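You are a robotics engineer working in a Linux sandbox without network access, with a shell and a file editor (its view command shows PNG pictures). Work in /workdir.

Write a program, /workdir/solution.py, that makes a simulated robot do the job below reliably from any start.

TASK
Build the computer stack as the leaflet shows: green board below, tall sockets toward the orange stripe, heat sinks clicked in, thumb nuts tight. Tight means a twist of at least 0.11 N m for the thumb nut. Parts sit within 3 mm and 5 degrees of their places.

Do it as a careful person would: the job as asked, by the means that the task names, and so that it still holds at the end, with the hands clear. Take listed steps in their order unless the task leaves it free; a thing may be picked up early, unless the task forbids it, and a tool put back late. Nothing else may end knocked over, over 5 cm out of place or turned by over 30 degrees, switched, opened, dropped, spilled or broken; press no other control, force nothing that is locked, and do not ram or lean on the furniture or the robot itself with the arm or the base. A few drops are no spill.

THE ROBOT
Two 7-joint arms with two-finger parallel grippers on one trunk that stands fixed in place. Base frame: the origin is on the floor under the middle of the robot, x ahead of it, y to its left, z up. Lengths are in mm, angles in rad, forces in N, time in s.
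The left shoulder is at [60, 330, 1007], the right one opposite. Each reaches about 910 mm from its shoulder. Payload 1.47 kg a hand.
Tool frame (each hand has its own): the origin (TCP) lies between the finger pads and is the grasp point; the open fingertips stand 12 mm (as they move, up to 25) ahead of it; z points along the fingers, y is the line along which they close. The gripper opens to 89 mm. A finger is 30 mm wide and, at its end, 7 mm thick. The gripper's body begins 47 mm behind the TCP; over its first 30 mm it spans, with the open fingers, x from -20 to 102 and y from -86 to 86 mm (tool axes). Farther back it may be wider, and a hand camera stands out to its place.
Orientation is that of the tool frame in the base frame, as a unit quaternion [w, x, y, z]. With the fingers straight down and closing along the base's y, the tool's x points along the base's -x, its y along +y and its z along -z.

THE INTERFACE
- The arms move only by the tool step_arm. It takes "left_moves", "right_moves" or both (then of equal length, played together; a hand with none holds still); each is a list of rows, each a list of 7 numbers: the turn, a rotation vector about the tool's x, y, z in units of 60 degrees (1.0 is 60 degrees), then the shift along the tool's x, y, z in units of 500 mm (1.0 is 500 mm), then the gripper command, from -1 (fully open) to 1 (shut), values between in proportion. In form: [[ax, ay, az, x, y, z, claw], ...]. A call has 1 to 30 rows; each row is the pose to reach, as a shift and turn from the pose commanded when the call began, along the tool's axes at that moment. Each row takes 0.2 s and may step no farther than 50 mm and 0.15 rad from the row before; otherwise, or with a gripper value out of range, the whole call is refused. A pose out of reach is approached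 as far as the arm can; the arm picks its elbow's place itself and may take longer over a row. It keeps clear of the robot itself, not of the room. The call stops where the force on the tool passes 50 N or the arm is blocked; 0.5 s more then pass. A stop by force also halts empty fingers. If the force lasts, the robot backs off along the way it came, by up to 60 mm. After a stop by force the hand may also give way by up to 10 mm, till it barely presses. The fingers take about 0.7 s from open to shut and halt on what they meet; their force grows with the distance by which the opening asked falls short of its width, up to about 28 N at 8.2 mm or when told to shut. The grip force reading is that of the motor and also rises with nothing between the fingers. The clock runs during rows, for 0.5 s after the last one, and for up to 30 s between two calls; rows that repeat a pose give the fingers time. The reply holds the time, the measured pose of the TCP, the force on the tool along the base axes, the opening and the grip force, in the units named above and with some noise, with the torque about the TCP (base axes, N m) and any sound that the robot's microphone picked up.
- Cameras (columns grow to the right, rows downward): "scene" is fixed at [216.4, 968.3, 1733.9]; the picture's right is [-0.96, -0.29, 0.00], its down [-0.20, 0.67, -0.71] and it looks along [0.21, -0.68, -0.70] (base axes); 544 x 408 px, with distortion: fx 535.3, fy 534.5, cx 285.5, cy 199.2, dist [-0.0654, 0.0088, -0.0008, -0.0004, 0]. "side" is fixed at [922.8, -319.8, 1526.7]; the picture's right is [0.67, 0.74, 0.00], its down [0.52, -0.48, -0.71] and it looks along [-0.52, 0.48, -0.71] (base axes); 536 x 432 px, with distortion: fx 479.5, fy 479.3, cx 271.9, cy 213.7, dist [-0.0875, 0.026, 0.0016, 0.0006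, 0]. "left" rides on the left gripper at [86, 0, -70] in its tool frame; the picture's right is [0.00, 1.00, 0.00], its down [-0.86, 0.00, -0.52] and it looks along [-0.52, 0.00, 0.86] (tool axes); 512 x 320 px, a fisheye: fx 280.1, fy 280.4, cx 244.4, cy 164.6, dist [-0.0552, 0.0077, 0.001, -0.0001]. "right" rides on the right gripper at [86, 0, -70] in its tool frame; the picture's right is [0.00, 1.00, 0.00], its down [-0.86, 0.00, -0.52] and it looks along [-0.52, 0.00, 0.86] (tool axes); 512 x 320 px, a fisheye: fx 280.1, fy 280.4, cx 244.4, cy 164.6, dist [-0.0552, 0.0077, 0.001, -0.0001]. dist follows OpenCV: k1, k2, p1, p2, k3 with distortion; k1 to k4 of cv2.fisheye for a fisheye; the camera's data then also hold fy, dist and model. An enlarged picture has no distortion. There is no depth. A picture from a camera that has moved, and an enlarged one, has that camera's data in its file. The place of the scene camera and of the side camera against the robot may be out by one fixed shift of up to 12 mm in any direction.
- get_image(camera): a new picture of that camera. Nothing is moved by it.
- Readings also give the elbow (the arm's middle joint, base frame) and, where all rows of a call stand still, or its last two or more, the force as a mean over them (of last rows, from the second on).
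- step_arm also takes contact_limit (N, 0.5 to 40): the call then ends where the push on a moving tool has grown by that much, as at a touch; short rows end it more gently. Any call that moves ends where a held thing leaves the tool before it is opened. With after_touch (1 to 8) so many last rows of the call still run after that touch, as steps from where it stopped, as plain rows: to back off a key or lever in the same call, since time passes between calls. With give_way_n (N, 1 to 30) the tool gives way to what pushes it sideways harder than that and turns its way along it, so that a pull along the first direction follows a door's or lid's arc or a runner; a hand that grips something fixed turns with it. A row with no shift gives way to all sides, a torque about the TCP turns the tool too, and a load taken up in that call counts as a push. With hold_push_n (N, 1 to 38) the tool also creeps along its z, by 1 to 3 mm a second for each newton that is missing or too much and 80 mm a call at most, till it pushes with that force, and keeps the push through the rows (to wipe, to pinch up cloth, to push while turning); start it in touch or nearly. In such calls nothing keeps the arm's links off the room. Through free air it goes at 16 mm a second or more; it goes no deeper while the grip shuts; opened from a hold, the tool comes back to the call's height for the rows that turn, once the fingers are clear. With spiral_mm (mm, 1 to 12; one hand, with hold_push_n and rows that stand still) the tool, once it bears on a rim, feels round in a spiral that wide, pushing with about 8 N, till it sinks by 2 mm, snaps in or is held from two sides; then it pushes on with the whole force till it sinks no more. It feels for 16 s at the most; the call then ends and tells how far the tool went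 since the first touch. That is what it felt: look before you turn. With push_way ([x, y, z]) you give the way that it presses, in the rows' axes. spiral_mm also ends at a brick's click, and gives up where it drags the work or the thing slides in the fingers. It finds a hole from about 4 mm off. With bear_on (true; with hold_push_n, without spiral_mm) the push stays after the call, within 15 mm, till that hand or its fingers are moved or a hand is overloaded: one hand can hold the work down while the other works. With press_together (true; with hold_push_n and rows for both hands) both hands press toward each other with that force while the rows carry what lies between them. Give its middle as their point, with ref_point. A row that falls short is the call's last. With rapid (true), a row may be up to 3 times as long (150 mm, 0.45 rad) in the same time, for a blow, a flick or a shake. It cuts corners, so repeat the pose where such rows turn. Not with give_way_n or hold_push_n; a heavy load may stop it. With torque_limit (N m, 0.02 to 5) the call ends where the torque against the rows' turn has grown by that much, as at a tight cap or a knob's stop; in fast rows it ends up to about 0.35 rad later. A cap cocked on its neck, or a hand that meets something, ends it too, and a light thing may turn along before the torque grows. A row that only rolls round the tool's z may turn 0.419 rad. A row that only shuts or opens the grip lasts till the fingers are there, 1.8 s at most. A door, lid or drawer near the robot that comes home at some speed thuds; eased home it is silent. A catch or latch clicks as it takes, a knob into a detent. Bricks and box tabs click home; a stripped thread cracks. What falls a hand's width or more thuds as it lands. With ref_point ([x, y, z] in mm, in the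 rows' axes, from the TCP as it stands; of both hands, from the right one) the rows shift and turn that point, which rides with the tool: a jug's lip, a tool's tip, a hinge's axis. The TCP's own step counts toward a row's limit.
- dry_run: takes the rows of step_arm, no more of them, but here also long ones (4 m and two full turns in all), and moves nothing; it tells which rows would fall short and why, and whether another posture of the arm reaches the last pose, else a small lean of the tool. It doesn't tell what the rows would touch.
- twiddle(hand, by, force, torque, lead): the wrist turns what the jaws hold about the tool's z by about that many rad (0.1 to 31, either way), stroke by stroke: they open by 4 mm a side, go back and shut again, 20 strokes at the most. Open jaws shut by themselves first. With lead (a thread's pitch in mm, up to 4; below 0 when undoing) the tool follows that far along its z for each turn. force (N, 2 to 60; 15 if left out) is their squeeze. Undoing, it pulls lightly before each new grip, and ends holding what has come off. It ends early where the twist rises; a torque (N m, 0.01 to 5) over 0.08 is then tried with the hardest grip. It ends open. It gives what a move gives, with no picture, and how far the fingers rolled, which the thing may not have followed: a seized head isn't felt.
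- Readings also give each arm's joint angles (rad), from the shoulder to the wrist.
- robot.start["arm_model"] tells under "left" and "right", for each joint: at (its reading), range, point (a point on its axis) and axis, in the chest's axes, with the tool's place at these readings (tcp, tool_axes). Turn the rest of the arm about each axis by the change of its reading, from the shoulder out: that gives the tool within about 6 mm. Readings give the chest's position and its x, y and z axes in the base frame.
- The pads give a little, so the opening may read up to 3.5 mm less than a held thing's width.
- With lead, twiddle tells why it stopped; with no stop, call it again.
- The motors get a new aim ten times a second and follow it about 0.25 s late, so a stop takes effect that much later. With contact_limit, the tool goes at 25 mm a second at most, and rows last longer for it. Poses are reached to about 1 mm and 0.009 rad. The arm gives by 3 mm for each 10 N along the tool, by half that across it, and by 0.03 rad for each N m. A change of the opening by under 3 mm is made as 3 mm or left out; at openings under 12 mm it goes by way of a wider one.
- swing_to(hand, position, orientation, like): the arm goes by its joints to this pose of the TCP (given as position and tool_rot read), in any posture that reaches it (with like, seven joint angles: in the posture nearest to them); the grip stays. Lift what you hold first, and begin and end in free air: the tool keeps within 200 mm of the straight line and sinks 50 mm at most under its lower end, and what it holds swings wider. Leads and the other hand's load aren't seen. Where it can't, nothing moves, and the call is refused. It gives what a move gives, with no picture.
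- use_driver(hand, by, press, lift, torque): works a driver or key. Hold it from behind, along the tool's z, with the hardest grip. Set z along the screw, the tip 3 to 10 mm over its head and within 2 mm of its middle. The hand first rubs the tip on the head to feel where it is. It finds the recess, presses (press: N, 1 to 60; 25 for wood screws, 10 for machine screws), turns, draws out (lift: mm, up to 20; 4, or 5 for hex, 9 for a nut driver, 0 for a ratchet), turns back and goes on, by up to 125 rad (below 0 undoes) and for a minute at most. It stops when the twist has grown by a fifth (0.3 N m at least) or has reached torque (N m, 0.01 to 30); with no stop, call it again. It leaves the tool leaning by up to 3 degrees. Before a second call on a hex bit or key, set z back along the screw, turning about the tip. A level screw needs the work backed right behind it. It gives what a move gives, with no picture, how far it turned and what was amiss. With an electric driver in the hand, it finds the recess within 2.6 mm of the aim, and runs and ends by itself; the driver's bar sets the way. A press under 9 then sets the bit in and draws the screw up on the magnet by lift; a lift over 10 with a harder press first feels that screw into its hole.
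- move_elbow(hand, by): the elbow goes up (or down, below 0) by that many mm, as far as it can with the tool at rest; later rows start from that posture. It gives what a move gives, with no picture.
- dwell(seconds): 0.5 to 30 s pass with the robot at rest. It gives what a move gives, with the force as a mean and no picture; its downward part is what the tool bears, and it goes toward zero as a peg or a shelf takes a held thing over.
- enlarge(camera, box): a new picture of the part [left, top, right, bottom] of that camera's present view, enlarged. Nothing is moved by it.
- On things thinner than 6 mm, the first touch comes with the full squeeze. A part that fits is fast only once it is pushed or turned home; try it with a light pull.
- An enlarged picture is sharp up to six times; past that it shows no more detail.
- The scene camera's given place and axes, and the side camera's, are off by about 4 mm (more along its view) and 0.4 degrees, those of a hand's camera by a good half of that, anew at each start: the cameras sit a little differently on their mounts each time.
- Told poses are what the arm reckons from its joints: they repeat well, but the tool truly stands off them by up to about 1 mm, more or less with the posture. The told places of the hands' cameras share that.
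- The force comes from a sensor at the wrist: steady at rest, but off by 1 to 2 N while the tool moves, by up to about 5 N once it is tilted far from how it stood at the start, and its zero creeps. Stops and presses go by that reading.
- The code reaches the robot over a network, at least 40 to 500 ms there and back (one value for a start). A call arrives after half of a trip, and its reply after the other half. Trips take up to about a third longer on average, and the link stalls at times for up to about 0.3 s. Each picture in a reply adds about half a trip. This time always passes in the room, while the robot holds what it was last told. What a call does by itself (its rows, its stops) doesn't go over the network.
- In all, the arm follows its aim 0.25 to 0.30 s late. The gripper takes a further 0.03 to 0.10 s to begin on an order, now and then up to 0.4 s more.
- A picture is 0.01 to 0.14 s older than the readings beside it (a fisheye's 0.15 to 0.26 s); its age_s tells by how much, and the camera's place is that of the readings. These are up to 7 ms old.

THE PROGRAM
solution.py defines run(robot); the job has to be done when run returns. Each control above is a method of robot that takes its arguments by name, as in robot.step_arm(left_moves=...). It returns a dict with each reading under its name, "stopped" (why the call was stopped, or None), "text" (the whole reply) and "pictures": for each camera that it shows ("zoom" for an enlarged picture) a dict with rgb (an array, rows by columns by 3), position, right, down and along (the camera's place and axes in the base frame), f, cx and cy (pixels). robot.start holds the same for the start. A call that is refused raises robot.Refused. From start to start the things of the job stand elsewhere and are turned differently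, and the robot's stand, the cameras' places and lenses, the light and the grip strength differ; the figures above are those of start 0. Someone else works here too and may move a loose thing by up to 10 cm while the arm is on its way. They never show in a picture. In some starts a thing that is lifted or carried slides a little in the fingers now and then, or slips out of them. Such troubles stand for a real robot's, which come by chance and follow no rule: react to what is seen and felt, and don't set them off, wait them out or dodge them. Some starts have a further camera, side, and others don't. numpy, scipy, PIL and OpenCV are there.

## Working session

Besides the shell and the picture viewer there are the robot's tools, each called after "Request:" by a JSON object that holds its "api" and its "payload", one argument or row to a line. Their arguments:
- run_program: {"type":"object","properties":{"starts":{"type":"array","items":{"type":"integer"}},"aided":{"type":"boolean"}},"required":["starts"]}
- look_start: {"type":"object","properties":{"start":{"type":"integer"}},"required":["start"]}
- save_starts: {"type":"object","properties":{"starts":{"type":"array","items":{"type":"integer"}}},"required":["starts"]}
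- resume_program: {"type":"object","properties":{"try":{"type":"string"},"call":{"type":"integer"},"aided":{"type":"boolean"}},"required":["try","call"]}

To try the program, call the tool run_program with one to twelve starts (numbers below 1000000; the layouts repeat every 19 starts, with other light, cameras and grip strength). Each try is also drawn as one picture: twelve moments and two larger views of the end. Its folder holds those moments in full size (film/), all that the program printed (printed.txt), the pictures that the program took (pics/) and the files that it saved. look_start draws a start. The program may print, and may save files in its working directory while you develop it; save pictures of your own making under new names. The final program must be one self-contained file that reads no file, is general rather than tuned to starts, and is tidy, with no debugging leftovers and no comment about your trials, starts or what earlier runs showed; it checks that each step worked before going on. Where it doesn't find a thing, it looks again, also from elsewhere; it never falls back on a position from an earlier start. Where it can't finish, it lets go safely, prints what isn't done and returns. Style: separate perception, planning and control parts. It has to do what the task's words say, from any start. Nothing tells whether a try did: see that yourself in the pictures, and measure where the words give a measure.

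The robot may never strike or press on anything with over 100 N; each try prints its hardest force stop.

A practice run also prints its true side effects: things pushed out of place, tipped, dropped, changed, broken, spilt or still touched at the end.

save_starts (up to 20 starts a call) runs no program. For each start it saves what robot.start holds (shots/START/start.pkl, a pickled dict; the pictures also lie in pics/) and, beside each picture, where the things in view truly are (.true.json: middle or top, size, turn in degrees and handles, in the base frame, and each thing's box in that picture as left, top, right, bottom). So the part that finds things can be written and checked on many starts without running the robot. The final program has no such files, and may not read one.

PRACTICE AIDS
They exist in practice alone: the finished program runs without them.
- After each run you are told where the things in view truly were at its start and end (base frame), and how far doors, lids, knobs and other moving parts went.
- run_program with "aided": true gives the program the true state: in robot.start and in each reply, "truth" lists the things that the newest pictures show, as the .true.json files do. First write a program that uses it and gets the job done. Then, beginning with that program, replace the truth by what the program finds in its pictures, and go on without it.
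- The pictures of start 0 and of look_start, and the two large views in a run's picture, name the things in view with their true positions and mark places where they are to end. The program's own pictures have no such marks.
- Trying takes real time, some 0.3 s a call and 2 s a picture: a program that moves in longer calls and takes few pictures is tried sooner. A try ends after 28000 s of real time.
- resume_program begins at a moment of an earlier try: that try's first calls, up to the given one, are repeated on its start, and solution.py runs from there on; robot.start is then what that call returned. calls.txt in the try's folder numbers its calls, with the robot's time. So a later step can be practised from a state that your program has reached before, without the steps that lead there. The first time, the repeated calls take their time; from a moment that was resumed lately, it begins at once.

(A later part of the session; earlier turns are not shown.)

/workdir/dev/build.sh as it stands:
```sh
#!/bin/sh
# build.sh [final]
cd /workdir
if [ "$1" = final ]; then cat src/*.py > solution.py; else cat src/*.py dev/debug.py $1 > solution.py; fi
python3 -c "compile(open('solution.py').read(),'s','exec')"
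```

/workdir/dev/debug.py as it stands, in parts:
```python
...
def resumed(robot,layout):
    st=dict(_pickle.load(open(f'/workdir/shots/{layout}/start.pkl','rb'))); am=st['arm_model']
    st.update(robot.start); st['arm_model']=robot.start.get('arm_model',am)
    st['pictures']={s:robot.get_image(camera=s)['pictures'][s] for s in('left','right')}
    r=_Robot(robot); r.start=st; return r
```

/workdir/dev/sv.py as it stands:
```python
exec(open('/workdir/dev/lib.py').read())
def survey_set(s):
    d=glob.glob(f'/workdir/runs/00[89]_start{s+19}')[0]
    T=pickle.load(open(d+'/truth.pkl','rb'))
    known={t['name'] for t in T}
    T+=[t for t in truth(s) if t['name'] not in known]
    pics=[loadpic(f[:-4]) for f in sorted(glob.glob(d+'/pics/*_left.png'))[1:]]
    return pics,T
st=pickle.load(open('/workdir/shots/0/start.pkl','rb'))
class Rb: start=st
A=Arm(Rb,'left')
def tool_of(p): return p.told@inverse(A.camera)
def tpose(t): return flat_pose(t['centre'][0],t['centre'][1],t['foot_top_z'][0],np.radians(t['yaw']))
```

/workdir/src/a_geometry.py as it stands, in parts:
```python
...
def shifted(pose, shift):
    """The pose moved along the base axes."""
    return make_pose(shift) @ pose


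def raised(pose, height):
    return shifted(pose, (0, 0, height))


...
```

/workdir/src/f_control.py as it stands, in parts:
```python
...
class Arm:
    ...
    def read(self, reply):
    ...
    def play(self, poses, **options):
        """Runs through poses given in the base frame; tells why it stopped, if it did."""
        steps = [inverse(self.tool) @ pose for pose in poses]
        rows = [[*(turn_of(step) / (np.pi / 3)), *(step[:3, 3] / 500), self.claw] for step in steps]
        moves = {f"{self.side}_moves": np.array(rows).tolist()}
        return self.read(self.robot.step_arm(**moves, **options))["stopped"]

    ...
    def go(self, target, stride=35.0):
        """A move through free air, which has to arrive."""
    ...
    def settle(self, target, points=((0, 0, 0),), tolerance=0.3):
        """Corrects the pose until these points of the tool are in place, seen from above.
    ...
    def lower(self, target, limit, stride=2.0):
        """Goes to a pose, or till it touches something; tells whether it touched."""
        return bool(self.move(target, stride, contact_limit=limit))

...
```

```bash
cd /workdir && cat dev/debug.py && cat dev/tr.sh && cat dev/lib.py && cat dev/plan.py && cat dev/e8.py && ls runs dev && ls runs/017_start4 && cat runs/017_start4/printed.txt | head -50
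```

```text
# ---------------- development only ----------------
import traceback, time as _time, pickle as _pickle
np.set_printoptions(precision=2,suppress=True,linewidth=200)
_T=open('trace.txt','w'); _S={'n':0,'t':0,'depth':0}
def pp(pose): return '%s%s'%(pose[:3,3],np.degrees(Rotation.from_matrix(pose[:3,:3]).as_euler('xyz')))
def TR(*a): print('%4d %6.1f'%(_S['n'],_S['t']),*a,file=_T,flush=True)
class _Robot:
    def __init__(s,r): s._r=r; s.start=r.start; s.Refused=r.Refused
    def __getattr__(s,k):
        def f(**a):
            r=getattr(s._r,k)(**a); _S['n']+=1; _S['t']=r.get('t',_S['t'])
            side=a.get('hand') or ('left' if 'left_moves' in a else 'right' if 'right_moves' in a else None)
            if side:
                o={x:(np.round(y,2).tolist() if x=='push_way' else y) for x,y in a.items() if not x.endswith('_moves') and x!='hand'}
                ex={x:y for x,y in r.items() if not x.startswith(('left','right','chest','stopped')) and x not in('text','truth','pictures','t')}
                TR('   ' if (o or ex or r['stopped']) else '   .',side[0],k[:4],len(a.get(side+'_moves',())),o or '',np.array(r[side+'_position']),'F',np.array(r[side+'_ft_force']),'Tz',r[side+'_torque'][2],'w',r[side+'_width'],'q7 %.1f'%r[side+'_joint angles'][6],(r['stopped'] or '').replace('the force on the tool changed by as much as was asked','TOUCH').split('; the commanded')[0],ex or '')
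            return r
        return f
def _name(x):
    for k in('BASE','BOARD','SINK','SLEEVE','NUT','HOLDER','REST'):
        if globals()[k] is x: return k
    return 'STACK'
def _wrapfit(name):
    g=globals()[name]
    def f(pic,shape,guess,*a,**k):
        _S['depth']+=1; t0=_time.process_time()
        try: r=g(pic,shape,guess,*a,**k)
        finally: _S['depth']-=1
        if not _S['depth']:
            g0=guess[0] if isinstance(guess,list) else guess
            TR('  ',name,_name(shape),'%.2f'%r.score,pp(r.pose),'d',r.pose[:3,3]-g0[:3,3],pp(r.mount) if isinstance(pic,list) and len(pic)>1 else '','%.1fs'%(_time.process_time()-t0))
        return r
    globals()[name]=f
_wrapfit('match'); _wrapfit('fit_pose')
def _wrapm(cls,name,show=lambda s,a,r:''):
    if not hasattr(cls,name): return
    g=getattr(cls,name)
    def f(s,*a,**k):
        TR('>',name,*[getattr(x,'name','') for x in a])
        try: r=g(s,*a,**k)
        except Trouble as e: TR('!!',name,e); raise
        x=show(s,a,r)
        if x: TR('<',name,x)
        return r
    setattr(cls,name,f)
def _tr(s,a,r): return 'None' if r is None else '%s cost %.1f tip %s at %s -> %s'%('L' if r.model.shoulder[1]>0 else 'R',r.cost,r.grip.tip,pp(r.thing.pose@r.hold),pp(r.goal@r.hold))
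for _n in('fitting','relay','redirect'): _wrapm(Planner,_n,_tr)
for _n in('first_look','refind_stack','calibrate','fit_part','take','insert','click','tighten','set_down','recover','change_hands','push_down'): _wrapm(Builder,_n)
_wrapm(Builder,'survey',lambda s,a,r:'; '.join('%s/%d %s'%(t.kind.name,t.attitude.quarter_turns,t.pose[:3,3].round()) for t in s.scene.things))
_wrapm(Builder,'check_load',lambda s,a,r:pp(s.arm.load[1]))
_wrapm(Builder,'seen_height',lambda s,a,r:'%.1f'%r)
for _n in('twist_borne','centre_on_nut'): _wrapm(Builder,_n,lambda s,a,r:'%.2f'%r)
_lh=Builder.load_height
def _load_height(s,goal):
    TR('   load in goal',pp(inverse(goal)@s.arm.tool@s.arm.load[1])); return _lh(s,goal)
Builder.load_height=_load_height
_run=run
def run(robot):
    try: _run(_Robot(robot))
    except Exception:
        TR(traceback.format_exc()); print(traceback.format_exc()[-600:])
    print('t',_S['t'],'calls',_S['n'])
def resumed(robot,layout):
    st=dict(_pickle.load(open(f'/workdir/shots/{layout}/start.pkl','rb'))); am=st['arm_model']
    st.update(robot.start); st['arm_model']=robot.start.get('arm_model',am)
    st['pictures']={s:robot.get_image(camera=s)['pictures'][s] for s in('left','right')}
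    r=_Robot(robot); r.start=st; return r
#!/bin/bash
# tr.sh RUN FROM TO : trace lines of calls FROM..TO without plain moves (add -a for all)
f=$(ls -d /workdir/runs/$1*/ | head -1)trace.txt
awk -v a=${2:-0} -v b=${3:-99999} '$1>=a && $1<=b' $f | { if [ "$4" = -a ]; then cat; else grep -v '    \. '; fi; } | sed 's/  */ /g; s/\[ /[/g; s/ \]/]/g' | cut -c1-${W:-230}
import glob, pickle, json, os
for _f in sorted(glob.glob('/workdir/src/*.py')):
    exec(compile(open(_f).read(),_f,'exec'))
np.set_printoptions(precision=2,suppress=True,linewidth=160)
def loadpic(path,mount=np.eye(4)):
    c=json.load(open(path+'.json')); c['rgb']=cv2.imread(path+'.png')[:,:,::-1].copy(); return Picture(c,mount)
def draw(pic,items,hiders=(),scale=1.5,text=None):
    im=cv2.resize(pic.rgb,None,fx=scale,fy=scale,interpolation=cv2.INTER_CUBIC)
    for shape,pose in items:
        p,t=visible_edges(pic,shape,pose,hiders)
        for u,v in (pic.project(apply(pose,p))+0.5)*scale-0.5:
            if abs(u)<4000 and abs(v)<4000: cv2.circle(im,(int(u*16),int(v*16)),12,(255,0,255),-1,cv2.LINE_AA,4)
    if text: cv2.putText(im,text,(4,14),0,0.5,(255,255,0),1)
    return im
def sheet(ims,cols,out='/tmp/m.png'):
    H=max(i.shape[0] for i in ims); W=max(i.shape[1] for i in ims); rows=-(-len(ims)//cols)
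    M=np.zeros((rows*H,cols*W,3),np.uint8)
    for k,i in enumerate(ims): M[k//cols*H:k//cols*H+i.shape[0],k%cols*W:k%cols*W+i.shape[1]]=i
    cv2.imwrite(out,M[:,:,::-1])
def pp(pose): return '%s %s'%(pose[:3,3],np.degrees(Rotation.from_matrix(pose[:3,:3]).as_euler('xyz')))
def truth(s):
    th={}
    for f in sorted(glob.glob(f'/workdir/shots/{s%19}/pics/*.true.json')):
        for t in json.load(open(f))['things']: th[(t['name'],tuple(t['centre']))]=t
    return list(th.values())
exec(open('/workdir/dev/sv.py').read())
import time,sys
KM={'green circuit board':GREEN_BOARD,'purple circuit board':PURPLE_BOARD,'brass sleeve':BRASS_SLEEVE,'thumb nut':THUMB_NUT,'heat sink':HEAT_SINK,'board rest':BOARD_REST,'peg holder':PEG_HOLDER}
def true_scene(s):
    pics,T=survey_set(s); st=pickle.load(open(f'/workdir/shots/{s}/start.pkl','rb'))
    sc=Scene(740.); M=[ArmModel(st,'left'),ArmModel(st,'right')]
    for t in T:
        if t['name'] in KM: k=KM[t['name']]; sc.things.append(Thing(k,k.attitudes[0],tpose(t)))
        elif 'base' in t['name']: sc.base=tpose(t)
        elif 'leaflet' in t['name']: sc.leaflet=tpose(t)@flat_pose(0,-96.5,0)@make_pose(turn=(LEAFLET_SLOPE,0,0))
    for p in pics: p.hand=[(hand_shape(88.8),tool_of(p))]
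    sc.overviews=[Overview(p,740.) for p in pics]
    return sc,M
if __name__=='__main__':
  for s in map(int,sys.argv[1:] or range(19)):
    sc,M=true_scene(s); P=Planner(sc)
    out=[]; t0=time.time(); nv=[len(P.calibration_views(m)) for m in M]
    for step in leaflet_steps():
        r=P.fitting(step,M)
        if r is None: out.append('NONE  '); th=(sc.of_kind(step.kind)+[None])[0]
        else:
            th=r.thing; lean=np.arccos(-r.hold[2,2].clip(-1,1)); out.append('%s%.1f%s%s'%('L' if r.model.shoulder[1]>0 else 'R',r.cost,'/%.0f'%np.degrees(lean) if lean>.01 else '  ','s' if r.grip.tip[0] else ''))
            if r.model is not M[0]: M.reverse()
        if th: sc.things.remove(th)
        sc.fitted.append(step)
    print('%2d'%s,nv,*out,'%.1fs'%(time.time()-t0))
def run(robot):
    robot=resumed(robot,0)
    A=Arm(robot,'left')
    A.claw=1-2*A.opening/88.8
    def tru():
        r=robot.enlarge(camera='left',box=[150,130,350,310])
        n=[t for t in r['truth'] if t['name']=='thumb nut' and t['centre'][2]>790][0]
        b=[t for t in r['truth'] if 'base' in t['name']]
        return n['yaw'],b[0]['yaw'] if b else None
    T=A.tool.copy()
    A.play([T@make_pose(turn=(0,0,-0.14*k)) for k in range(1,11)]); A.settle(T@make_pose(turn=(0,0,-1.4)))
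    A.shut()
    for k in range(12):
        r=A.read(robot.step_arm(left_moves=[[0,0,-0.14/(np.pi/3),0,0,0,1]])); print('%.2f'%r['left_torque'][2],tru()[0],end=' | ')
    print()
    for k in range(26):
        r=A.read(robot.step_arm(left_moves=[[0,0,0.06/(np.pi/3),0,0,0,1]])); print('%.2f'%r['left_torque'][2],tru()[0],end=' | ')
    print()
    A.open_to(28)
    for tq in (0.15,0.15,0.18,0.21,0.25,0.35):
        r=A.twiddle(by=3.0,lead=0.8,torque=tq); print(tq,r['stopped'],r.get('fingers rolled'),r.get('strokes'),tru(),A.heard)
dev:
M0.pkl
build.sh
common.py
debug.py
dims.py
dims2.py
e1.py
e2.py
e3.py
e4.py
e5.py
e6.py
e7.py
e8.py
lib.py
log.py
m1.py
mont.py
plan.py
r7.py
sv.py
t1.py
tr.sh

runs:
002_start0
003_start0
004_start9
005_start0
006_start0
007_start0
008_start19
008_start20
008_start21
008_start22
008_start23
008_start24
008_start25
008_start26
008_start27
008_start28
009_start29
009_start30
009_start31
009_start32
009_start33
009_start34
009_start35
009_start36
009_start37
010_start0
011_start0
012_start0
013_start0
014_start0
015_start0
016_start0
017_start1
017_start12
017_start4
017_start9
calls.txt
film
film.png
pics
printed.txt
solution.py
trace.txt
sleeve 3: the sleeve 3 is not on its seat
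sleeve 4: no sleeve can be brought to its seat
sleeve 4: no sleeve can be brought to its seat
sleeve 4: no sleeve can be brought to its seat
Stopped: the sleeve 4 could not be fitted. Not done: sleeve 4, purple board, upper heat sink, thumb nut 1, thumb nut 2, thumb nut 3, thumb nut 4.
t 545.8 calls 441
```

View /workdir/start0/pics/000_scene.png

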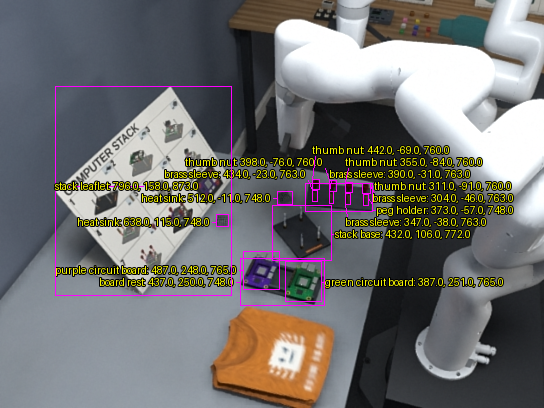

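```bash
cd /workdir && for s in 4 12 9 1; do echo == $s; grep -n -A14 '> calibrate' runs/017_start$s/trace.txt | grep -v '    \. ' | head -0; awk '/> calibrate/{f=1} /> survey|> take/{f=0} f' runs/017_start$s/trace.txt | grep -v '    \. ' | sed 's/  */ /g; s/\[ /[/g; s/ \]/]/g' | cut -c1-200; done
```

```text
== 4
 15 35.4 > calibrate
 27 52.0 match BASE 0.85 [600.65 -5.86 741.29][0.13 -0.52 127.85] d [0.27 -0.26 0.56] 0.1s
 27 52.0 match BASE 0.83 [603.53 -8.46 742.64][-0.13 -0.32 128.] d [3.14 -2.86 1.9] 0.1s
 27 52.0 match BASE 0.89 [604.77 -11.51 740.96][-0.24 0.03 128.04] d [4.38 -5.91 0.23] 0.1s
 27 52.0 match BASE 0.84 [601.7 -14.45 740.44][0.15 0.02 127.99] d [1.31 -8.86 -0.29] 0.1s
 27 52.0 match BASE 0.78 [597.96 -11.69 740.12][-0.06 0.08 127.94] d [-2.43 -6.09 -0.61] 0.1s
 27 52.0 fit_pose BASE 0.73 [601.34 -9.91 734.33][0.04 -0.14 127.06] d [-0.38 0.48 -6.76] [1.51 0.1 6.85][0.1 -0.44 0.81] 0.2s
 27 52.0 fit_pose BASE 0.78 [601.26 -9.89 734.7][0.07 -0.2 127.07] d [-0.08 0.02 0.37] [-0.02 -0.31 0.1][-0.17 0.03 0.05] 0.2s
 87 126.0 > calibrate
 102 148.5 match BASE 0.74 [601.55 -9.9 736.96][-0.14 0.45 128.27] d [0.37 0.6 2.26] 0.1s
 102 148.5 match BASE 0.71 [601.52 -9.36 736.97][-0.15 0.12 128.04] d [0.34 1.14 2.26] 0.1s
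 102 148.5 match BASE 0.66 [599.29 -8.77 737.49][0.11 -0.21 128.23] d [-1.89 1.73 2.79] 0.1s
 102 148.5 match BASE 0.77 [600.29 -7.11 737.54][-0.36 -0.49 128.13] d [-0.89 3.39 2.83] 0.1s
 102 148.5 match BASE 0.78 [601.57 -7.82 737.55][-0.54 -0.4 128.35] d [0.39 2.68 2.85] 0.1s
 102 148.5 fit_pose BASE 0.72 [600.78 -9.06 737.39][0.02 -0.06 127.5] d [-0.06 -0.47 0.09] [0.59 -0.39 0.72][0.17 -0.12 0.54] 0.2s
 102 148.5 fit_pose BASE 0.74 [600.78 -9.08 736.92][0.03 -0.11 127.38] d [-0. -0.02 -0.47] [0.26 -0.11 0.32][0.04 -0.08 0.14] 0.2s
== 12
 13 32.3 > calibrate
 32 58.8 match BASE 0.82 [522.16 54.48 743.76][-0.13 -0.22 -95.92] d [-0.87 0.63 -0.18] 0.1s
 32 58.8 match BASE 0.82 [520.65 55.58 744.43][-0.13 -0.03 -95.95] d [-2.38 1.73 0.49] 0.1s
 32 58.8 match BASE 0.78 [521.03 56.3 743.51][-0.11 -0.12 -95.88] d [-2. 2.45 -0.43] 0.1s
 32 58.8 match BASE 0.86 [520.87 57.67 742.42][-0.42 0.3 -95.96] d [-2.16 3.82 -1.52] 0.1s
 32 58.8 match BASE 0.68 [522.46 56.7 743.26][0.16 0.02 -96.11] d [-0.57 2.85 -0.68] 0.1s
 32 58.8 match BASE 0.82 [523.04 56.11 744.][0.26 0.03 -95.93] d [0.01 2.26 0.06] 0.1s
 32 58.8 fit_pose BASE 0.77 [522.18 55.62 741.48][-0.03 -0.06 -95.95] d [0.48 -0.53 -2.08] [0.18 -1.39 1.05][0.21 -0.04 0.01] 0.2s
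 32 58.8 fit_pose BASE 0.78 [522.23 55.59 741.1][-0.04 -0.08 -95.99] d [0.05 -0.03 -0.38] [0.16 -0.15 0.19][0.01 -0.04 0.05] 0.2s
 87 139.9 > calibrate
 105 168.1 match BASE 0.76 [526.11 55.78 738.7][-0.29 0.09 -96.43] d [4.04 0.12 -2.41] 0.1s
 105 168.1 match BASE 0.77 [523.61 55.1 738.96][-0.16 0.56 -96.44] d [1.55 -0.56 -2.14] 0.1s
 105 168.1 match BASE 0.83 [523.31 55.99 739.7][0.47 0.58 -96.6] d [1.25 0.32 -1.4] 0.1s
 105 168.1 match BASE 0.71 [523.76 57.05 740.06][0.29 0.53 -96.36] d [1.7 1.38 -1.04] 0.1s
 105 168.1 match BASE 0.86 [521.87 58.35 738.3][0.37 0.08 -96.48] d [-0.19 2.69 -2.8] 0.1s
 105 168.1 match BASE 0.82 [524.65 57.85 738.97][0.21 -0.06 -96.45] d [2.59 2.18 -2.13] 0.1s
 105 168.1 fit_pose BASE 0.67 [524.29 56.44 741.16][0.1 0.07 -95.98] d [0.41 -0.25 2.04] [-0.5 -0.77 -2.83][-0.13 0.27 -0.31] 0.2s
 105 168.1 fit_pose BASE 0.70 [524.42 56.51 741.6][0.16 0.12 -95.88] d [0.13 0.07 0.44] [-0.04 -0.13 -0.63][-0.05 0.01 -0.09] 0.2s
== 9
 14 32.6 > calibrate
 30 55.0 match BASE 0.82 [599.47 109.46 739.08][-0.39 -0.46 141.91] d [-0.97 0.36 -0.61] 0.1s
 30 55.0 match BASE 0.74 [600. 106.28 739.95][-0.16 0.07 142.03] d [-0.45 -2.82 0.26] 0.1s
 30 55.0 match BASE 0.85 [596.93 103.87 739.18][0.15 0.29 142.16] d [-3.51 -5.23 -0.51] 0.1s
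 30 55.0 match BASE 0.83 [594.08 104.64 736.77][-0.06 -0.27 142.15] d [-6.37 -4.46 -2.92] 0.1s
 30 55.0 match BASE 0.81 [593.69 105.96 738.31][0.67 -0.06 142.15] d [-6.75 -3.14 -1.38] 0.1s
 30 55.0 match BASE 0.73 [594.24 109.34 738.52][0.06 -0.5 142.22] d [-6.2 0.24 -1.17] 0.1s
 30 55.0 fit_pose BASE 0.66 [596.67 107.24 737.85][-0.06 -0.03 141.92] d [0.27 0.65 -0.78] [-1.02 -0.19 0.54][-0.18 -0.5 0.05] 0.2s
 30 55.0 fit_pose BASE 0.80 [596.76 107.3 738.41][-0.02 -0.1 141.86] d [0.09 0.06 0.56] [-0.5 0.41 0.11][0.01 0.06 0.03] 0.2s
== 1
 15 32.1 > calibrate
 31 52.0 match BASE 0.85 [536.52 2.9 740.05][-0.29 -0.06 -121.91] d [0.86 0.84 0.16] 0.1s
 31 52.0 match BASE 0.79 [537.62 4.09 740.75][-0.51 0.23 -122.] d [1.96 2.04 0.86] 0.1s
 31 52.0 match BASE 0.88 [539.49 2.1 740.41][-0.32 -0.01 -121.99] d [3.84 0.04 0.52] 0.1s
 31 52.0 match BASE 0.67 [538.62 3.14 738.34][-0.43 0.38 -122.07] d [2.96 1.08 -1.55] 0.1s
 31 52.0 match BASE 0.81 [539.22 1.06 739.41][-0.1 -0.05 -121.99] d [3.56 -1. -0.48] 0.1s
 31 52.0 match BASE 0.82 [537.09 0.25 739.68][-0.13 -0.19 -121.85] d [1.43 -1.8 -0.21] 0.1s
 31 52.0 fit_pose BASE 0.76 [537.73 1.87 740.01][-0.09 -0.08 -121.85] d [-0.36 -0.39 0.24] [0.9 1.44 0.55][0.16 0.11 -0.04] 0.2s
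 31 52.0 fit_pose BASE 0.77 [537.71 1.85 740.04][-0.15 -0.11 -121.81] d [-0.02 -0.02 0.03] [0.04 0.08 0.06][0.02 -0. -0.03] 0.2s
 155 215.1 > calibrate
 172 239.2 match BASE 0.61 [537.23 4.99 740.62][0.97 -0.8 -122.] d [-0.12 2.66 0.58] 0.1s
 172 239.2 match BASE 0.71 [539.55 2.89 740.62][-0.08 0. -122.12] d [2.2 0.56 0.57] 0.1s
 172 239.2 match BASE 0.73 [540.16 1.23 740.86][0.3 0.39 -122.04] d [2.82 -1.1 0.82] 0.1s
 172 239.2 match BASE 0.74 [536.42 -1.01 738.36][-0.03 -0.47 -121.79] d [-0.92 -3.34 -1.68] 0.1s
 172 239.2 match BASE 0.68 [536.31 0.36 739.96][0.2 -0.24 -121.87] d [-1.04 -1.98 -0.09] 0.1s
 172 239.2 match BASE 0.61 [534.44 2.59 739.32][0.16 0.64 -122.17] d [-2.91 0.26 -0.72] 0.1s
 172 239.2 fit_pose BASE 0.65 [537.54 2.19 740.33][-0.07 -0.02 -122.15] d [0.19 0.35 0.38] [-1.2 0.79 -0.36][0.15 -0.27 0.07] 0.2s
 172 239.2 fit_pose BASE 0.69 [537.47 2.21 739.21][-0.12 -0.07 -122.32] d [-0.07 0.02 -1.13] [0.04 -0.43 0.76][0.04 -0.07 0.18] 0.2s
```

```bash
cd /workdir && cat dev/sv.py; ls runs/017_start4/pics | head -60; cat runs/017_start4/pics/$(ls runs/017_start4/pics | grep json | sed -n 12p)
```

```text
exec(open('/workdir/dev/lib.py').read())
def survey_set(s):
    d=glob.glob(f'/workdir/runs/00[89]_start{s+19}')[0]
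    T=pickle.load(open(d+'/truth.pkl','rb'))
    known={t['name'] for t in T}
    T+=[t for t in truth(s) if t['name'] not in known]
    pics=[loadpic(f[:-4]) for f in sorted(glob.glob(d+'/pics/*_left.png'))[1:]]
    return pics,T
st=pickle.load(open('/workdir/shots/0/start.pkl','rb'))
class Rb: start=st
A=Arm(Rb,'left')
def tool_of(p): return p.told@inverse(A.camera)
def tpose(t): return flat_pose(t['centre'][0],t['centre'][1],t['foot_top_z'][0],np.radians(t['yaw']))
000_left.json
000_left.png
000_right.json
000_right.png
000_scene.json
000_scene.png
000_side.json
000_side.png
008_left.json
008_left.png
009_zoom.json
009_zoom.png
010_zoom.json
010_zoom.png
015_left.json
015_left.png
020_left.json
020_left.png
025_zoom.json
025_zoom.png
027_zoom.json
027_zoom.png
030_zoom.json
030_zoom.png
032_zoom.json
032_zoom.png
035_zoom.json
035_zoom.png
042_left.json
042_left.png
043_zoom.json
043_zoom.png
044_zoom.json
044_zoom.png
045_zoom.json
045_zoom.png
047_zoom.json
047_zoom.png
048_zoom.json
048_zoom.png
049_zoom.json
049_zoom.png
050_zoom.json
050_zoom.png
051_zoom.json
051_zoom.png
052_zoom.json
052_zoom.png
053_zoom.json
053_zoom.png
054_zoom.json
054_zoom.png
055_zoom.json
055_zoom.png
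056_zoom.json
056_zoom.png
057_zoom.json
057_zoom.png
058_zoom.json
058_zoom.png
{"position": [673.1, -51.0, 935.9], "right": [-0.5282, -0.8492, -0.0049], "down": [-0.7286, 0.4502, 0.5163], "along": [-0.4362, 0.2762, -0.8565], "f": 422.9, "cx": 207.8, "cy": 299.2, "age_s": 0.222}
```

```bash
cd /workdir && grep -n '!!\|> fit_part' runs/017_start9/trace.txt | cut -c1-120 | head -30; grep 'match BASE' runs/017_start9/trace.txt | sed 's/  */ /g; s/\[ /[/g; s/ \]/]/g' | cut -c1-110 | tail -14
```

```text
59:  57   88.9 > fit_part green board
103:  87  135.0 > fit_part lower heat sink
154: 122  181.7 > fit_part sleeve 1
192: 147  224.8 > fit_part sleeve 2
233: 175  264.2 > fit_part sleeve 3
273: 202  302.7 > fit_part sleeve 4
316: 232  345.4 > fit_part purple board
326: 238  352.7 !! take the purple board is not where it was
327: 238  352.7 !! fit_part the purple board is not where it was
350: 261  382.5 > fit_part purple board
359: 266  389.6 !! take the purple board is not where it was
360: 266  389.6 !! fit_part the purple board is not where it was
382: 288  419.0 > fit_part purple board
421: 314  456.9 > fit_part upper heat sink
475: 352  510.0 > fit_part thumb nut 1
542: 396  710.1 > fit_part thumb nut 2
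608: 440  907.7 > fit_part thumb nut 3
673: 482 1102.7 > fit_part thumb nut 4
 30 55.0 match BASE 0.81 [593.69 105.96 738.31][0.67 -0.06 142.15] d [-6.75 -3.14 -1.38] 0.1s
 30 55.0 match BASE 0.73 [594.24 109.34 738.52][0.06 -0.5 142.22] d [-6.2 0.24 -1.17] 0.1s
 72 109.8 match BASE 0.87 [597.45 106.54 738.41][-0.02 0.07 141.77] d [0.69 -0.76 0.] 0.1s
 105 157.8 match BASE 0.77 [597.25 107.1 738.41][0.01 0. 141.6] d [-0.23 0.57 0.] 0.2s
 140 205.9 match BASE 0.91 [596.84 106.83 738.42][0. -0.03 141.81] d [-0.57 -0.12 0.01] 0.1s
 166 248.3 match BASE 0.91 [593.46 107.36 738.41][-0.04 0.03 141.04] d [-3.37 0.53 0.] 0.1s
 193 286.1 match BASE 0.53 [593.87 107.76 738.41][-0.07 0.05 141.15] d [0.38 0.39 0.] 0.1s
 220 325.0 match BASE 0.79 [593.8 107.49 738.42][0.03 0.02 141.26] d [-0.16 -0.3 0.01] 0.1s
 305 443.1 match BASE 0.79 [592.2 105.43 738.41][-0. 0.02 141.15] d [-1.58 -2.01 0.] 0.1s
 333 483.0 match BASE 1.00 [594.42 106.84 738.41][-0.06 0.06 141.05] d [2.23 1.42 0.] 0.2s
 370 532.8 match BASE 0.97 [594.02 106.93 738.41][-0.04 0.04 141.05] d [-0.42 0.09 0.] 0.1s
 410 727.5 match BASE 0.72 [591.71 107.93 738.41][-0.04 -0.05 141.46] d [-2.33 1. -0.] 0.2s
 455 926.4 match BASE 0.61 [591.07 105.54 738.41][0.03 0.03 142.19] d [-0.61 -2.37 0.] 0.2s
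 498 1122.7 match BASE 0.93 [592.37 105.53 738.41][-0.03 0.02 141.21] d [1.24 -0.06 0.] 0.1s
```

```bash
cd /workdir && dev/tr.sh 017_start9 122 166; echo ....; dev/tr.sh 017_start9 232 314 | grep -v 'match \(SLEEVE\|NUT\|SINK\|HOLDER\|REST\)'
```

```text
 122 181.7 match SINK 0.99 [597.26 107.22 763.97][0.07 -0.05 141.81] d [-0.16 0.27 0.26] 0.0s
 122 181.7 < seen_height 0.3
 122 181.7 > fit_part sleeve 1
 122 181.7 > fitting sleeve 1 
 122 181.7 < fitting L cost 1.2 tip (0, 0, 18) at [564.56 -30.93 789.21][179.98 0.03 -30.] -> [551.93 112.28 804.81][180. 0. -8.3]
 122 181.7 > take 
 128 189.2 match SLEEVE 0.98 [567.35 -30.58 748.24][0.06 0.19 -0.] d [2.83 0.35 1.82] 0.0s
 128 189.2 fit_pose SLEEVE 0.97 [566.4 -30.02 746.41][0.01 0. -0.] d [-0.07 0.03 0.] 0.0s
 130 194.1 l step 5 {'contact_limit': 5} [566.3 -30.8 789.2] F [0.3 -0.3 0.1] Tz 0.0 w 20.9 q7 0.3 
 133 197.9 fit_pose SLEEVE 0.96 [565.7 -30.29 746.41][0.02 0.01 -0.] d [-0.71 -0.27 0.] 0.0s
 134 200.0 > insert sleeve 1 
 138 205.9 > check_load 
 139 205.9 match SLEEVE 0.98 [551.04 111.72 823.31][0.18 -0.4 21.64] d [-0.49 0.18 0.] 0.0s
 139 205.9 < check_load [-0.76 0.35 42.09][-179.77 0.8 -29.9]
 140 205.9 match BASE 0.91 [596.84 106.83 738.42][0. -0.03 141.81] d [-0.57 -0.12 0.01] 0.1s
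 140 205.9 fit_pose BASE 0.91 [596.83 106.83 738.43][-0. -0.04 141.81] d [-0.01 0. 0.01] 0.0s
 142 209.4 l step 3 {'contact_limit': 6} [552.7 112.9 847.2] F [-0.2 -0.5 -0.3] Tz -0.02 w 11.3 q7 0.3 
 143 211.1 l step 18 {'contact_limit': 6} [553.2 112.6 844.1] F [0.1 -0.2 -0.4] Tz 0.0 w 11.3 q7 0.4 stopped in row 5 (left hand): TOUCH 
 143 211.1 load in goal [0.41 -0.37 40.01][-0.08 0.11 0.07]
 144 221.7 l step 3 {'hold_push_n': 8, 'spiral_mm': 3, 'push_way': [0.01, -0.01, 1.0]} [547.5 113.3 803.3] F [-0.1 -0.1 0.7] Tz 0.01 w 10.3 q7 0.4 stopped in row 3 (left hand): it sank and bears again, or is held from two sides {'
 144 221.7 load in goal [-3.63 1.92 -0.8][-0.74 -1.22 0.89]
 146 224.8 > seen_height sleeve 1
 147 224.8 match SLEEVE 0.98 [548.68 112.91 763.67][0.3 -0.42 141.81] d [-2.66 0.83 1.66] 0.0s
 147 224.8 < seen_height 1.7
 147 224.8 > fit_part sleeve 2
 147 224.8 > fitting sleeve 2 
 147 224.8 < fitting L cost 1.2 tip (0, 0, 18) at [529.1 -4.77 789.21][179.98 0.03 -30.] -> [612.65 63.86 804.81][180. 0. -8.19]
 147 224.8 > take 
 153 231.8 match SLEEVE 0.97 [531.31 -4.75 748.43][0.05 0.28 -0.] d [2.24 0.02 2.02] 0.0s
 153 231.8 fit_pose SLEEVE 0.98 [530.27 -4.16 746.41][-0. 0.01 -0.] d [-0.07 0.02 0.] 0.0s
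 155 235.8 l step 5 {'contact_limit': 5} [530. -4.6 788.7] F [0.1 -0.4 0.3] Tz 0.0 w 20.9 q7 0.3 
 159 240.4 fit_pose SLEEVE 0.97 [530.57 -4.62 746.41][0.01 0.01 -0.] d [0.3 -0.46 0.] 0.0s
 160 242.7 > insert sleeve 2 
 164 248.3 > check_load 
 165 248.3 match SLEEVE 1.00 [612. 64.56 822.91][0.38 -0.38 22.11] d [-0.72 0.01 0.] 0.0s
 165 248.3 < check_load [-0.29 0.61 43.09][-179.37 0.38 -29.9]
 166 248.3 match BASE 0.91 [593.46 107.36 738.41][-0.04 0.03 141.04] d [-3.37 0.53 0.] 0.1s
 166 248.3 fit_pose BASE 0.87 [593.49 107.37 738.41][-0.07 0.06 141.03] d [0.03 0.01 0.] 0.0s
....
 232 345.4 < seen_height 1.6
 232 345.4 > fit_part purple board
 232 345.4 > fitting purple board 
 232 345.4 < fitting L cost 13.5 tip (35, -7.5, 11) at [802.78 71.53 794.75][179.88 -20.14 -32.73] -> [576.47 141.79 831.3][-180. -20.05 -128.76]
 232 345.4 > take 
 238 352.7 match BOARD 0.94 [837.37 93.37 756.85][-0.05 0.2 -122.72] d [2.22 1.14 1.44] 0.1s
 238 352.7 !! take the purple board is not where it was
 238 352.7 !! fit_part the purple board is not where it was
 240 356.2 > survey 
 245 362.5 match BOARD 0.87 [834.8 92.31 755.41][0.08 -0.12 -122.77] d [-26.01 -10.52 17.] 2.1s
 261 382.5 < survey purple board/0 [835. 92. 755.]; peg holder/0 [533. -36. 738.]; thumb nut/0 [466. -16. 746.]; thumb nut/0 [572. -94. 746.]; thumb nut/0 [537. -68. 746.]; thumb nut/0 [502. -42. 746.]; heat sink/0 [752. -22. 738.
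 261 382.5 > fit_part purple board
 261 382.5 > fitting purple board 
 261 382.5 < fitting L cost 13.4 tip (35, -7.5, 11) at [802.44 71.61 794.76][179.87 -20.13 -32.73] -> [576.47 141.79 831.3][-180. -20.05 -128.76]
 261 382.5 > take 
 266 389.6 match BOARD 0.95 [837.64 93.48 756.16][-0.07 0.2 -122.71] d [2.84 1.17 0.75] 0.1s
 266 389.6 !! take the purple board is not where it was
 266 389.6 !! fit_part the purple board is not where it was
 268 393.3 > survey 
 272 398.6 match BOARD 0.88 [835.69 92.14 755.41][0.1 -0.09 -122.74] d [-25.35 -8.89 17.] 2.3s
 288 419.0 < survey purple board/0 [836. 92. 755.]; peg holder/0 [534. -36. 738.]; thumb nut/0 [467. -16. 746.]; thumb nut/0 [573. -94. 746.]; thumb nut/0 [538. -68. 746.]; thumb nut/0 [502. -42. 746.]; heat sink/0 [753. -23. 738.
 288 419.0 > fit_part purple board
 288 419.0 > fitting purple board 
 288 419.0 < fitting L cost 13.5 tip (35, -7.5, 11) at [803.32 71.42 794.73][179.9 -20.16 -32.71] -> [576.47 141.79 831.3][-180. -20.05 -128.76]
 288 419.0 > take 
 293 426.1 match BOARD 0.94 [838.44 93.25 758.61][0.12 0.3 -122.68] d [2.75 1.11 3.2] 0.1s
 293 426.1 fit_pose BOARD 0.54 [838.34 93.76 755.42][0.02 0.04 -122.87] d [0.17 -0.43 0.01] 0.0s
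 295 430.3 l step 5 {'contact_limit': 5} [806.4 73.2 794.9] F [0. 0.4 0.] Tz -0.02 w 23.5 q7 -0.3 
 298 433.3 fit_pose BOARD 0.95 [837.6 93.92 755.44][-0.07 0.26 -122.92] d [-0.74 0.16 0.02] 0.0s
 299 435.6 > insert purple board 
 303 443.1 > check_load 
 304 443.1 match BOARD 0.92 [594.07 107.67 822.87][-0.26 0.32 141.48] d [-0.35 -0.67 0.01] 0.1s
 304 443.1 < check_load [1.66 -34.97 42.67][159.95 -0.56 90.55]
 305 443.1 match BASE 0.79 [592.2 105.43 738.41][-0. 0.02 141.15] d [-1.58 -2.01 0.] 0.1s
 305 443.1 fit_pose BASE 0.85 [592.19 105.43 738.41][-0.01 0.03 141.15] d [-0.01 -0. 0.] 0.0s
 307 446.6 l step 3 {'contact_limit': 6} [576.3 139.5 845.5] F [-0.3 0.3 -0.6] Tz 0.02 w 19.9 q7 -1.9 
 311 453.5 l step 8 {'contact_limit': 6} [575.8 139.8 831.9] F [0.1 3.1 3.2] Tz -0.01 w 19.9 q7 -1.9 
 311 453.5 load in goal [-0.46 -0.59 0.1][-0.15 0.33 -0.03]
 311 453.5 load in goal [-0.46 -0.59 0.1][-0.15 0.33 -0.03]
 313 456.9 > seen_height purple board
 314 456.9 match BOARD 0.93 [593.22 105.71 792.11][-0.06 0.21 141.16] d [1.03 0.28 0.1] 0.1s
 314 456.9 < seen_height 0.1
 314 456.9 > fit_part upper heat sink
 314 456.9 > fitting upper heat sink 
 314 456.9 < fitting L cost 7.7 tip (0, 0, 8) at [745.15 -19.58 774.48][180. -20.05 -21.69] -> [585.67 110.67 831.38][180. -20.05 -38.85]
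 314 456.9 > take 
```

```bash
cd /workdir && dev/tr.sh 017_start9 140 147 -a; sed -n '138,146p' runs/017_start9/calls.txt | cut -c1-150; grep -n "spiral" runs/017_start*/trace.txt | sed 's/  */ /g' | cut -c1-400
```

```text
 140 205.9 match BASE 0.91 [596.84 106.83 738.42][0. -0.03 141.81] d [-0.57 -0.12 0.01] 0.1s
 140 205.9 fit_pose BASE 0.91 [596.83 106.83 738.43][-0. -0.04 141.81] d [-0.01 0. 0.01] 0.0s
 141 207.9 . l step 3 [552.8 112.6 852.7] F [0.2 -0.5 -0.1] Tz -0.01 w 11.3 q7 0.3 
 142 209.4 l step 3 {'contact_limit': 6} [552.7 112.9 847.2] F [-0.2 -0.5 -0.3] Tz -0.02 w 11.3 q7 0.3 
 143 211.1 l step 18 {'contact_limit': 6} [553.2 112.6 844.1] F [0.1 -0.2 -0.4] Tz 0.0 w 11.3 q7 0.4 stopped in row 5 (left hand): TOUCH 
 143 211.1 load in goal [0.41 -0.37 40.01][-0.08 0.11 0.07]
 144 221.7 l step 3 {'hold_push_n': 8, 'spiral_mm': 3, 'push_way': [0.01, -0.01, 1.0]} [547.5 113.3 803.3] F [-0.1 -0.1 0.7] Tz 0.01 w 10.3 q7 0.4 stopped in row 3 (left hand): it sank and bears again, or is held from two sides {'
 144 221.7 load in goal [-3.63 1.92 -0.8][-0.74 -1.22 0.89]
 145 223.0 . l step 2 [547.5 113.3 803.3] F [0. -0.4 0.4] Tz 0.0 w 20.9 q7 0.4 
 146 224.8 . l step 5 [547.9 112.9 848.6] F [-0.1 -0.1 0.1] Tz 0.0 w 20.9 q7 0.4 
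 146 224.8 > seen_height sleeve 1
 147 224.8 match SLEEVE 0.98 [548.68 112.91 763.67][0.3 -0.42 141.81] d [-2.66 0.83 1.66] 0.0s
 147 224.8 < seen_height 1.7
 147 224.8 > fit_part sleeve 2
 147 224.8 > fitting sleeve 2 
 147 224.8 < fitting L cost 1.2 tip (0, 0, 18) at [529.1 -4.77 789.21][179.98 0.03 -30.] -> [612.65 63.86 804.81][180. 0. -8.19]
 147 224.8 > take 
138 205.9 s step_arm
139 206.1 s enlarge
140 206.3 s enlarge
141 207.9 s step_arm
142 209.4 s step_arm
143 211.1 s step_arm
144 221.7 s step_arm
145 223.0 s step_arm
146 224.8 s step_arm
runs/017_start1/trace.txt:190: 148 204.4 l step 3 {'hold_push_n': 8, 'spiral_mm': 3, 'push_way': [0.01, -0.02, 1.0]} [537.9 -44.4 810.1] F [0.2 0.3 0.7] Tz 0.0 w 10.4 q7 0.1 stopped in row 3 (left hand): it sank and bears again, or is held from two sides {'the left tool went since the first touch': [3.7, -2.3, -41.6]}
runs/017_start12/trace.txt:333: 265 403.7 r step 3 {'hold_push_n': 8, 'spiral_mm': 3, 'push_way': [0.01, -0.02, 1.0]} [550.8 93.8 838.4] F [ 0.5 -0.7 0.9] Tz 0.0 w 10.4 q7 0.3 stopped in row 3 (right hand): it sank and bears again, or is held from two sides {'the right tool went since the first touch': [-5.6, -0.5, -11.0]}
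runs/017_start4/trace.txt:156: 128 186.5 r step 3 {'hold_push_n': 8, 'spiral_mm': 3, 'push_way': [-0.0, -0.0, 1.0]} [599.6 -11.6 796.4] F [-0.6 0.2 0.4] Tz -0.02 w 27.9 q7 1.1 stopped in row 3 (right hand): it sank and bears again, or is held from two sides {'the right tool went since the first touch': [-2.6, -1.7, 0.3]}
runs/017_start4/trace.txt:239: 189 271.4 r step 3 {'hold_push_n': 8, 'spiral_mm': 3, 'push_way': [0.0, 0.0, 1.0]} [553.7 2.6 802.9] F [-2.2 -1.2 1.2] Tz -0.01 w 10.5 q7 -0.3 stopped in row 3 (right hand): it sank and bears again, or is held from two sides {'the right tool went since the first touch': [-3.1, -2.1, -0.5]}
runs/017_start9/trace.txt:185: 144 221.7 l step 3 {'hold_push_n': 8, 'spiral_mm': 3, 'push_way': [0.01, -0.01, 1.0]} [547.5 113.3 803.3] F [-0.1 -0.1 0.7] Tz 0.01 w 10.3 q7 0.4 stopped in row 3 (left hand): it sank and bears again, or is held from two sides {'the left tool went since the first touch': [-4.9, 1.0, -0.5]}
```

```bash
cd /workdir && grep -h 'load in goal' runs/017_start*/trace.txt runs/012_start0/trace.txt | sed 's/  */ /g; s/\[ /[/g' | uniq | cut -c1-100
```

```text
 87 123.8 load in goal [-0.16 0.89 0.08][0.09 -0.2 -0.06]
 114 155.0 load in goal [0.21 -0.35 0.19][-0.08 -0.21 -0. ]
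 147 196.1 load in goal [0.98 -0.81 44.3 ][-0.18 -0.38 0.04]
 148 204.4 load in goal [4.65 -2.22 2.65][0.47 -1.41 -0.05]
 198 276.7 load in goal [-0.18 -0.03 -1.21][0.07 0.05 -0.21]
 231 319.5 load in goal [-0.33 -0.36 24.93][-0.28 0.04 -0.15]
 294 396.3 load in goal [0.02 0.12 29.9 ][0.36 -0.01 0.09]
 81 129.4 load in goal [0.37 0.43 0.14][0.24 -0.24 0.16]
 131 207.4 load in goal [0.97 0.93 1.7 ][0.23 -0.22 0.19]
 166 260.6 load in goal [0.52 0.06 1.14][-0.02 -0.17 0.38]
 195 303.9 load in goal [0.45 0.2 0.31][0.06 -0.24 -0.07]
 264 396.6 load in goal [0.37 0.06 41.41][-0.37 -0.01 0.04]
 265 403.7 load in goal [-4.94 -1.1 30.32][-0.88 0.06 -0.19]
 296 449.5 load in goal [-0.29 -0.2 -0.09][0.11 -0.08 0.32]
 81 116.5 load in goal [-0.31 -0.52 0.13][-0.15 -0.22 0.22]
 127 179.5 load in goal [0.17 1.09 3.51][0.33 -0. 0.31]
 128 186.5 load in goal [-1.8 1.13 3.61][0.22 -0.82 0.82]
 140 199.4 load in goal [0.74 -0.47 1.92][-0.35 -0.02 -0.16]
 188 261.4 load in goal [-0.09 -0.2 40.2 ][-0.02 0.1 0.34]
 189 271.4 load in goal [-3.35 -2.01 -0.59][0.36 -0.64 -0.02]
 214 303.6 load in goal [0.61 0.14 -0.3 ][0.03 -0.12 -0.32]
 241 338.9 load in goal [0.16 0.35 0.51][-0.17 -0.04 -0.06]
 309 415.8 load in goal [0.69 0.63 30.31][0.03 0.07 0.23]
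 84 132.1 load in goal [-0.44 -0.26 0.04][-0.08 -0.1 -0.01]
 110 165.1 load in goal [0.12 -0.14 1.43][-0. 0.05 -0. ]
 143 211.1 load in goal [0.41 -0.37 40.01][-0.08 0.11 0.07]
 144 221.7 load in goal [-3.63 1.92 -0.8 ][-0.74 -1.22 0.89]
 172 261.4 load in goal [0.4 -0.45 -0.29][0.02 -0.34 0.04]
 199 299.2 load in goal [-0.24 -0.15 -0.3 ][0.2 0.16 0.15]
 229 342.3 load in goal [0.19 -0.5 0. ][0.2 -0.18 -0.29]
 311 453.5 load in goal [-0.46 -0.59 0.1 ][-0.15 0.33 -0.03]
 340 493.5 load in goal [0.07 -0.04 1.14][-0.02 0.07 0.06]
 376 543.0 load in goal [-0.1 0.45 4.05][0.15 -0.21 -0.09]
 413 733.3 load in goal [0.44 -0.74 4.8 ][0.04 -0.22 0.28]
 460 935.6 load in goal [1.08 0.02 4.84][-0.09 -0.06 -0.18]
 508 1139.1 load in goal [-0.01 0.51 4.1 ][0.04 -0.01 -0.1 ]
 71 118.4 load in goal [-0.41 -0.49 -0.11][0.04 0.01 0.26]
 103 163.6 load in goal [0.47 0.1 1.5 ][-0.09 0.03 0.15]
 139 218.8 load in goal [0.15 0.08 0.2 ][-0.06 0.37 0.44]
 173 274.9 load in goal [0.57 0.14 -0.5 ][-0.05 -0.35 0.24]
 201 317.8 load in goal [0.57 -0.35 -0.1 ][0.1 0.06 -0.2 ]
 230 361.8 load in goal [0.37 -0.39 -0.1 ][-0.26 0.14 0.11]
 256 404.3 load in goal [0.11 0.02 -0.37][0.17 -0.04 0.09]
 280 437.5 load in goal [0.09 -0.23 1.2 ][-0.08 0.16 -0.03]
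 319 495.5 load in goal [-0.07 0.22 4.55][0.26 -0.04 0.26]
 351 679.9 load in goal [0.04 1.07 4.4 ][0.3 -0.13 -0.12]
 381 871.1 load in goal [0.07 0.31 4.61][0.31 -0.13 -0.12]
 417 1071.6 load in goal [0.2 0.09 4.5 ][-0.31 -0.2 -0.25]
```

```bash
cd /workdir
cat > dev/e9.py <<'EOF'
def run(robot):
    robot=resumed(robot,9)
    A=Arm(robot,'left'); A.claw=1.0
    T=A.tool.copy()
    def base():
        r=robot.enlarge(camera='left',box=[150,100,350,300])
        b=[t for t in r['truth'] if 'base' in t['name']][0]
        s=[t for t in r['truth'] if 'sleeve' in t['name'] and t['centre'][2]>770]
        return b['centre'],b['yaw'],[t['centre'] for t in s]
    print(T[:3,3],base())
    for dx,dy in ((0.5,0),(1.5,0),(2.5,0),(-0.7,0),(-1.7,0),(-2.7,0),(-3.7,0),(-1,1.3),(-1,-1.0)):
        H=shifted(T,(dx,dy,0)); A.go(raised(H,3)); A.settle(H,tolerance=0.2)
        t=A.lower(raised(H,-8),3,stride=1.0); p0=A.tool[:3,3]-T[:3,3]
        out='%s touch %s %s'%((dx,dy),t,p0)
        if t:
            for f in (3,5):
                r=A.read(robot.step_arm(left_moves=[[0,0,0,0,0,0,1]]*5,hold_push_n=f))
                out+=' | F%s %s'%(np.array(r['left_ft_force']),A.tool[:3,3]-T[:3,3])
        else:
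            r=robot.dwell(seconds=0.5); out+=' F%s'%np.array(r['left_ft_force'])
        A.play([raised(A.tool,5),raised(A.tool,T[2,3]-A.tool[2,3]+3)])
        print(out,base()[:2])
EOF
dev/build.sh dev/e9.py
```

```text
(no output)
```

Request:
{"api": "resume_program", "payload": {
  "try": "017_start9",
  "call": 142,
  "aided": true
}}

```text
start 9: the program ran to its end; ended at 308 s after 74 calls; force stops 0; side effects: st spacer2 is still touched; picture: runs/018_start9/film.png
truly, at the start (base frame, mm): stack base middle [597.0, 108.0, 772.0], turned 142.0 degrees; green circuit board middle [752.0, 148.0, 765.0], turned -122.0 degrees; purple circuit board middle [837.0, 94.0, 765.0], turned -122.0 degrees; brass sleeve middle [496.0, 23.0, 763.0], turned -126.0 degrees; brass sleeve middle [531.0, -3.0, 763.0], turned -126.0 degrees; brass sleeve middle [567.0, -29.0, 763.0], turned -126.0 degrees; brass sleeve middle [602.0, -55.0, 763.0], turned -126.0 degrees; heat sink middle [734.0, 37.0, 748.0], turned -102.0 degrees; heat sink middle [755.0, -20.0, 748.0], turned -111.0 degrees; thumb nut middle [468.0, -15.0, 760.0], turned 54.0 degrees; thumb nut middle [504.0, -41.0, 760.0], turned 54.0 degrees; thumb nut middle [540.0, -67.0, 760.0], turned 54.0 degrees; thumb nut middle [575.0, -92.0, 760.0], turned 54.0 degrees; peg holder middle [535.0, -35.0, 748.0], turned -126.0 degrees
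truly, at the end (base frame, mm): stack base middle [597.0, 108.0, 772.0], turned 142.0 degrees; green circuit board middle [597.0, 108.0, 770.0], turned 142.0 degrees; purple circuit board middle [837.0, 94.0, 765.0], turned -122.0 degrees; brass sleeve middle [495.0, 23.0, 763.0], turned -126.0 degrees; brass sleeve middle [531.0, -3.0, 763.0], turned -126.0 degrees; brass sleeve middle [551.0, 112.0, 823.0], turned -107.0 degrees; brass sleeve middle [602.0, -55.0, 763.0], turned -126.0 degrees; heat sink middle [598.0, 107.0, 773.0], turned -128.0 degrees; heat sink middle [755.0, -20.0, 748.0], turned -111.0 degrees; thumb nut middle [468.0, -15.0, 760.0], turned 54.0 degrees; thumb nut middle [504.0, -41.0, 760.0], turned 54.0 degrees; thumb nut middle [539.0, -66.0, 760.0], turned 54.0 degrees; thumb nut middle [575.0, -92.0, 760.0], turned 54.0 degrees; peg holder middle [535.0, -35.0, 748.0], turned -126.0 degrees; board rest middle [795.0, 121.0, 748.0], turned -122.0 degrees; folded orange t-shirt middle [842.0, 354.0, 771.0], turned -134.0 degrees
[552.6 112.6 847.3] ([597.0, 108.0, 772.0], 142.0, [[553.0, 113.0, 822.0]])
(0.5, 0) touch True [ 0.6  0.2 -2.8] | F[-0.9  0.2  2.5] [ 0.6  0.1 -2.8] | F[-0.2 -0.1 -0.1] [ 0.3  0.  -5.2] ([597.0, 108.0, 772.0], 142.0)
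(1.5, 0) touch True [ 1.7 -0.1 -2.3] | F[-0.4  0.1  2.8] [ 1.8 -0.1 -2.3] | F[-1.5  0.2  4.4] [ 2.  -0.3 -2.3] ([597.0, 108.0, 772.0], 142.0)
(2.5, 0) touch True [ 2.8  0.1 -2.4] | F[-0.4 -0.2  2.8] [ 2.5  0.1 -2.4] | F[-1.   0.5  4.8] [ 2.6  0.  -2.4] ([597.0, 108.0, 772.0], 142.0)
(-0.7, 0) touch False [-0.5 -0.3 -8.4] F[-0.1 -0.2  0.2] ([597.0, 108.0, 772.0], 142.0)
(-1.7, 0) touch False [-1.1  0.5 -7.5] F[ 0.2 -0.3  0. ] ([597.0, 108.0, 772.0], 142.0)
(-2.7, 0) touch True [-2.5 -0.3 -2.4] | F[ 0.6 -0.3  2.6] [-2.9 -0.3 -2.4] | F[-0.8  0.1  4.7] [-3.  -0.3 -2.4] ([597.0, 108.0, 772.0], 142.0)
(-3.7, 0) touch True [-3.7  0.1 -2.5] | F[-0.6  0.2  2.9] [-3.5  0.  -2.5] | F[-1.3  0.5  4.5] [-3.4 -0.1 -2.5] ([597.0, 108.0, 772.0], 142.0)
(-1, 1.3) touch False [-0.8  1.1 -8.5] F[-0.1 -0.1  0.3] ([597.0, 108.0, 772.0], 142.0)
(-1, -1.0) touch True [-0.8 -1.1 -2.2] | F[-0.1 -0.1  3. ] [-1.1 -1.  -2.3] | F[-0.7  0.3  4.8] [-1.  -1.1 -2.3] ([597.0, 108.0, 772.0], 142.0)
```

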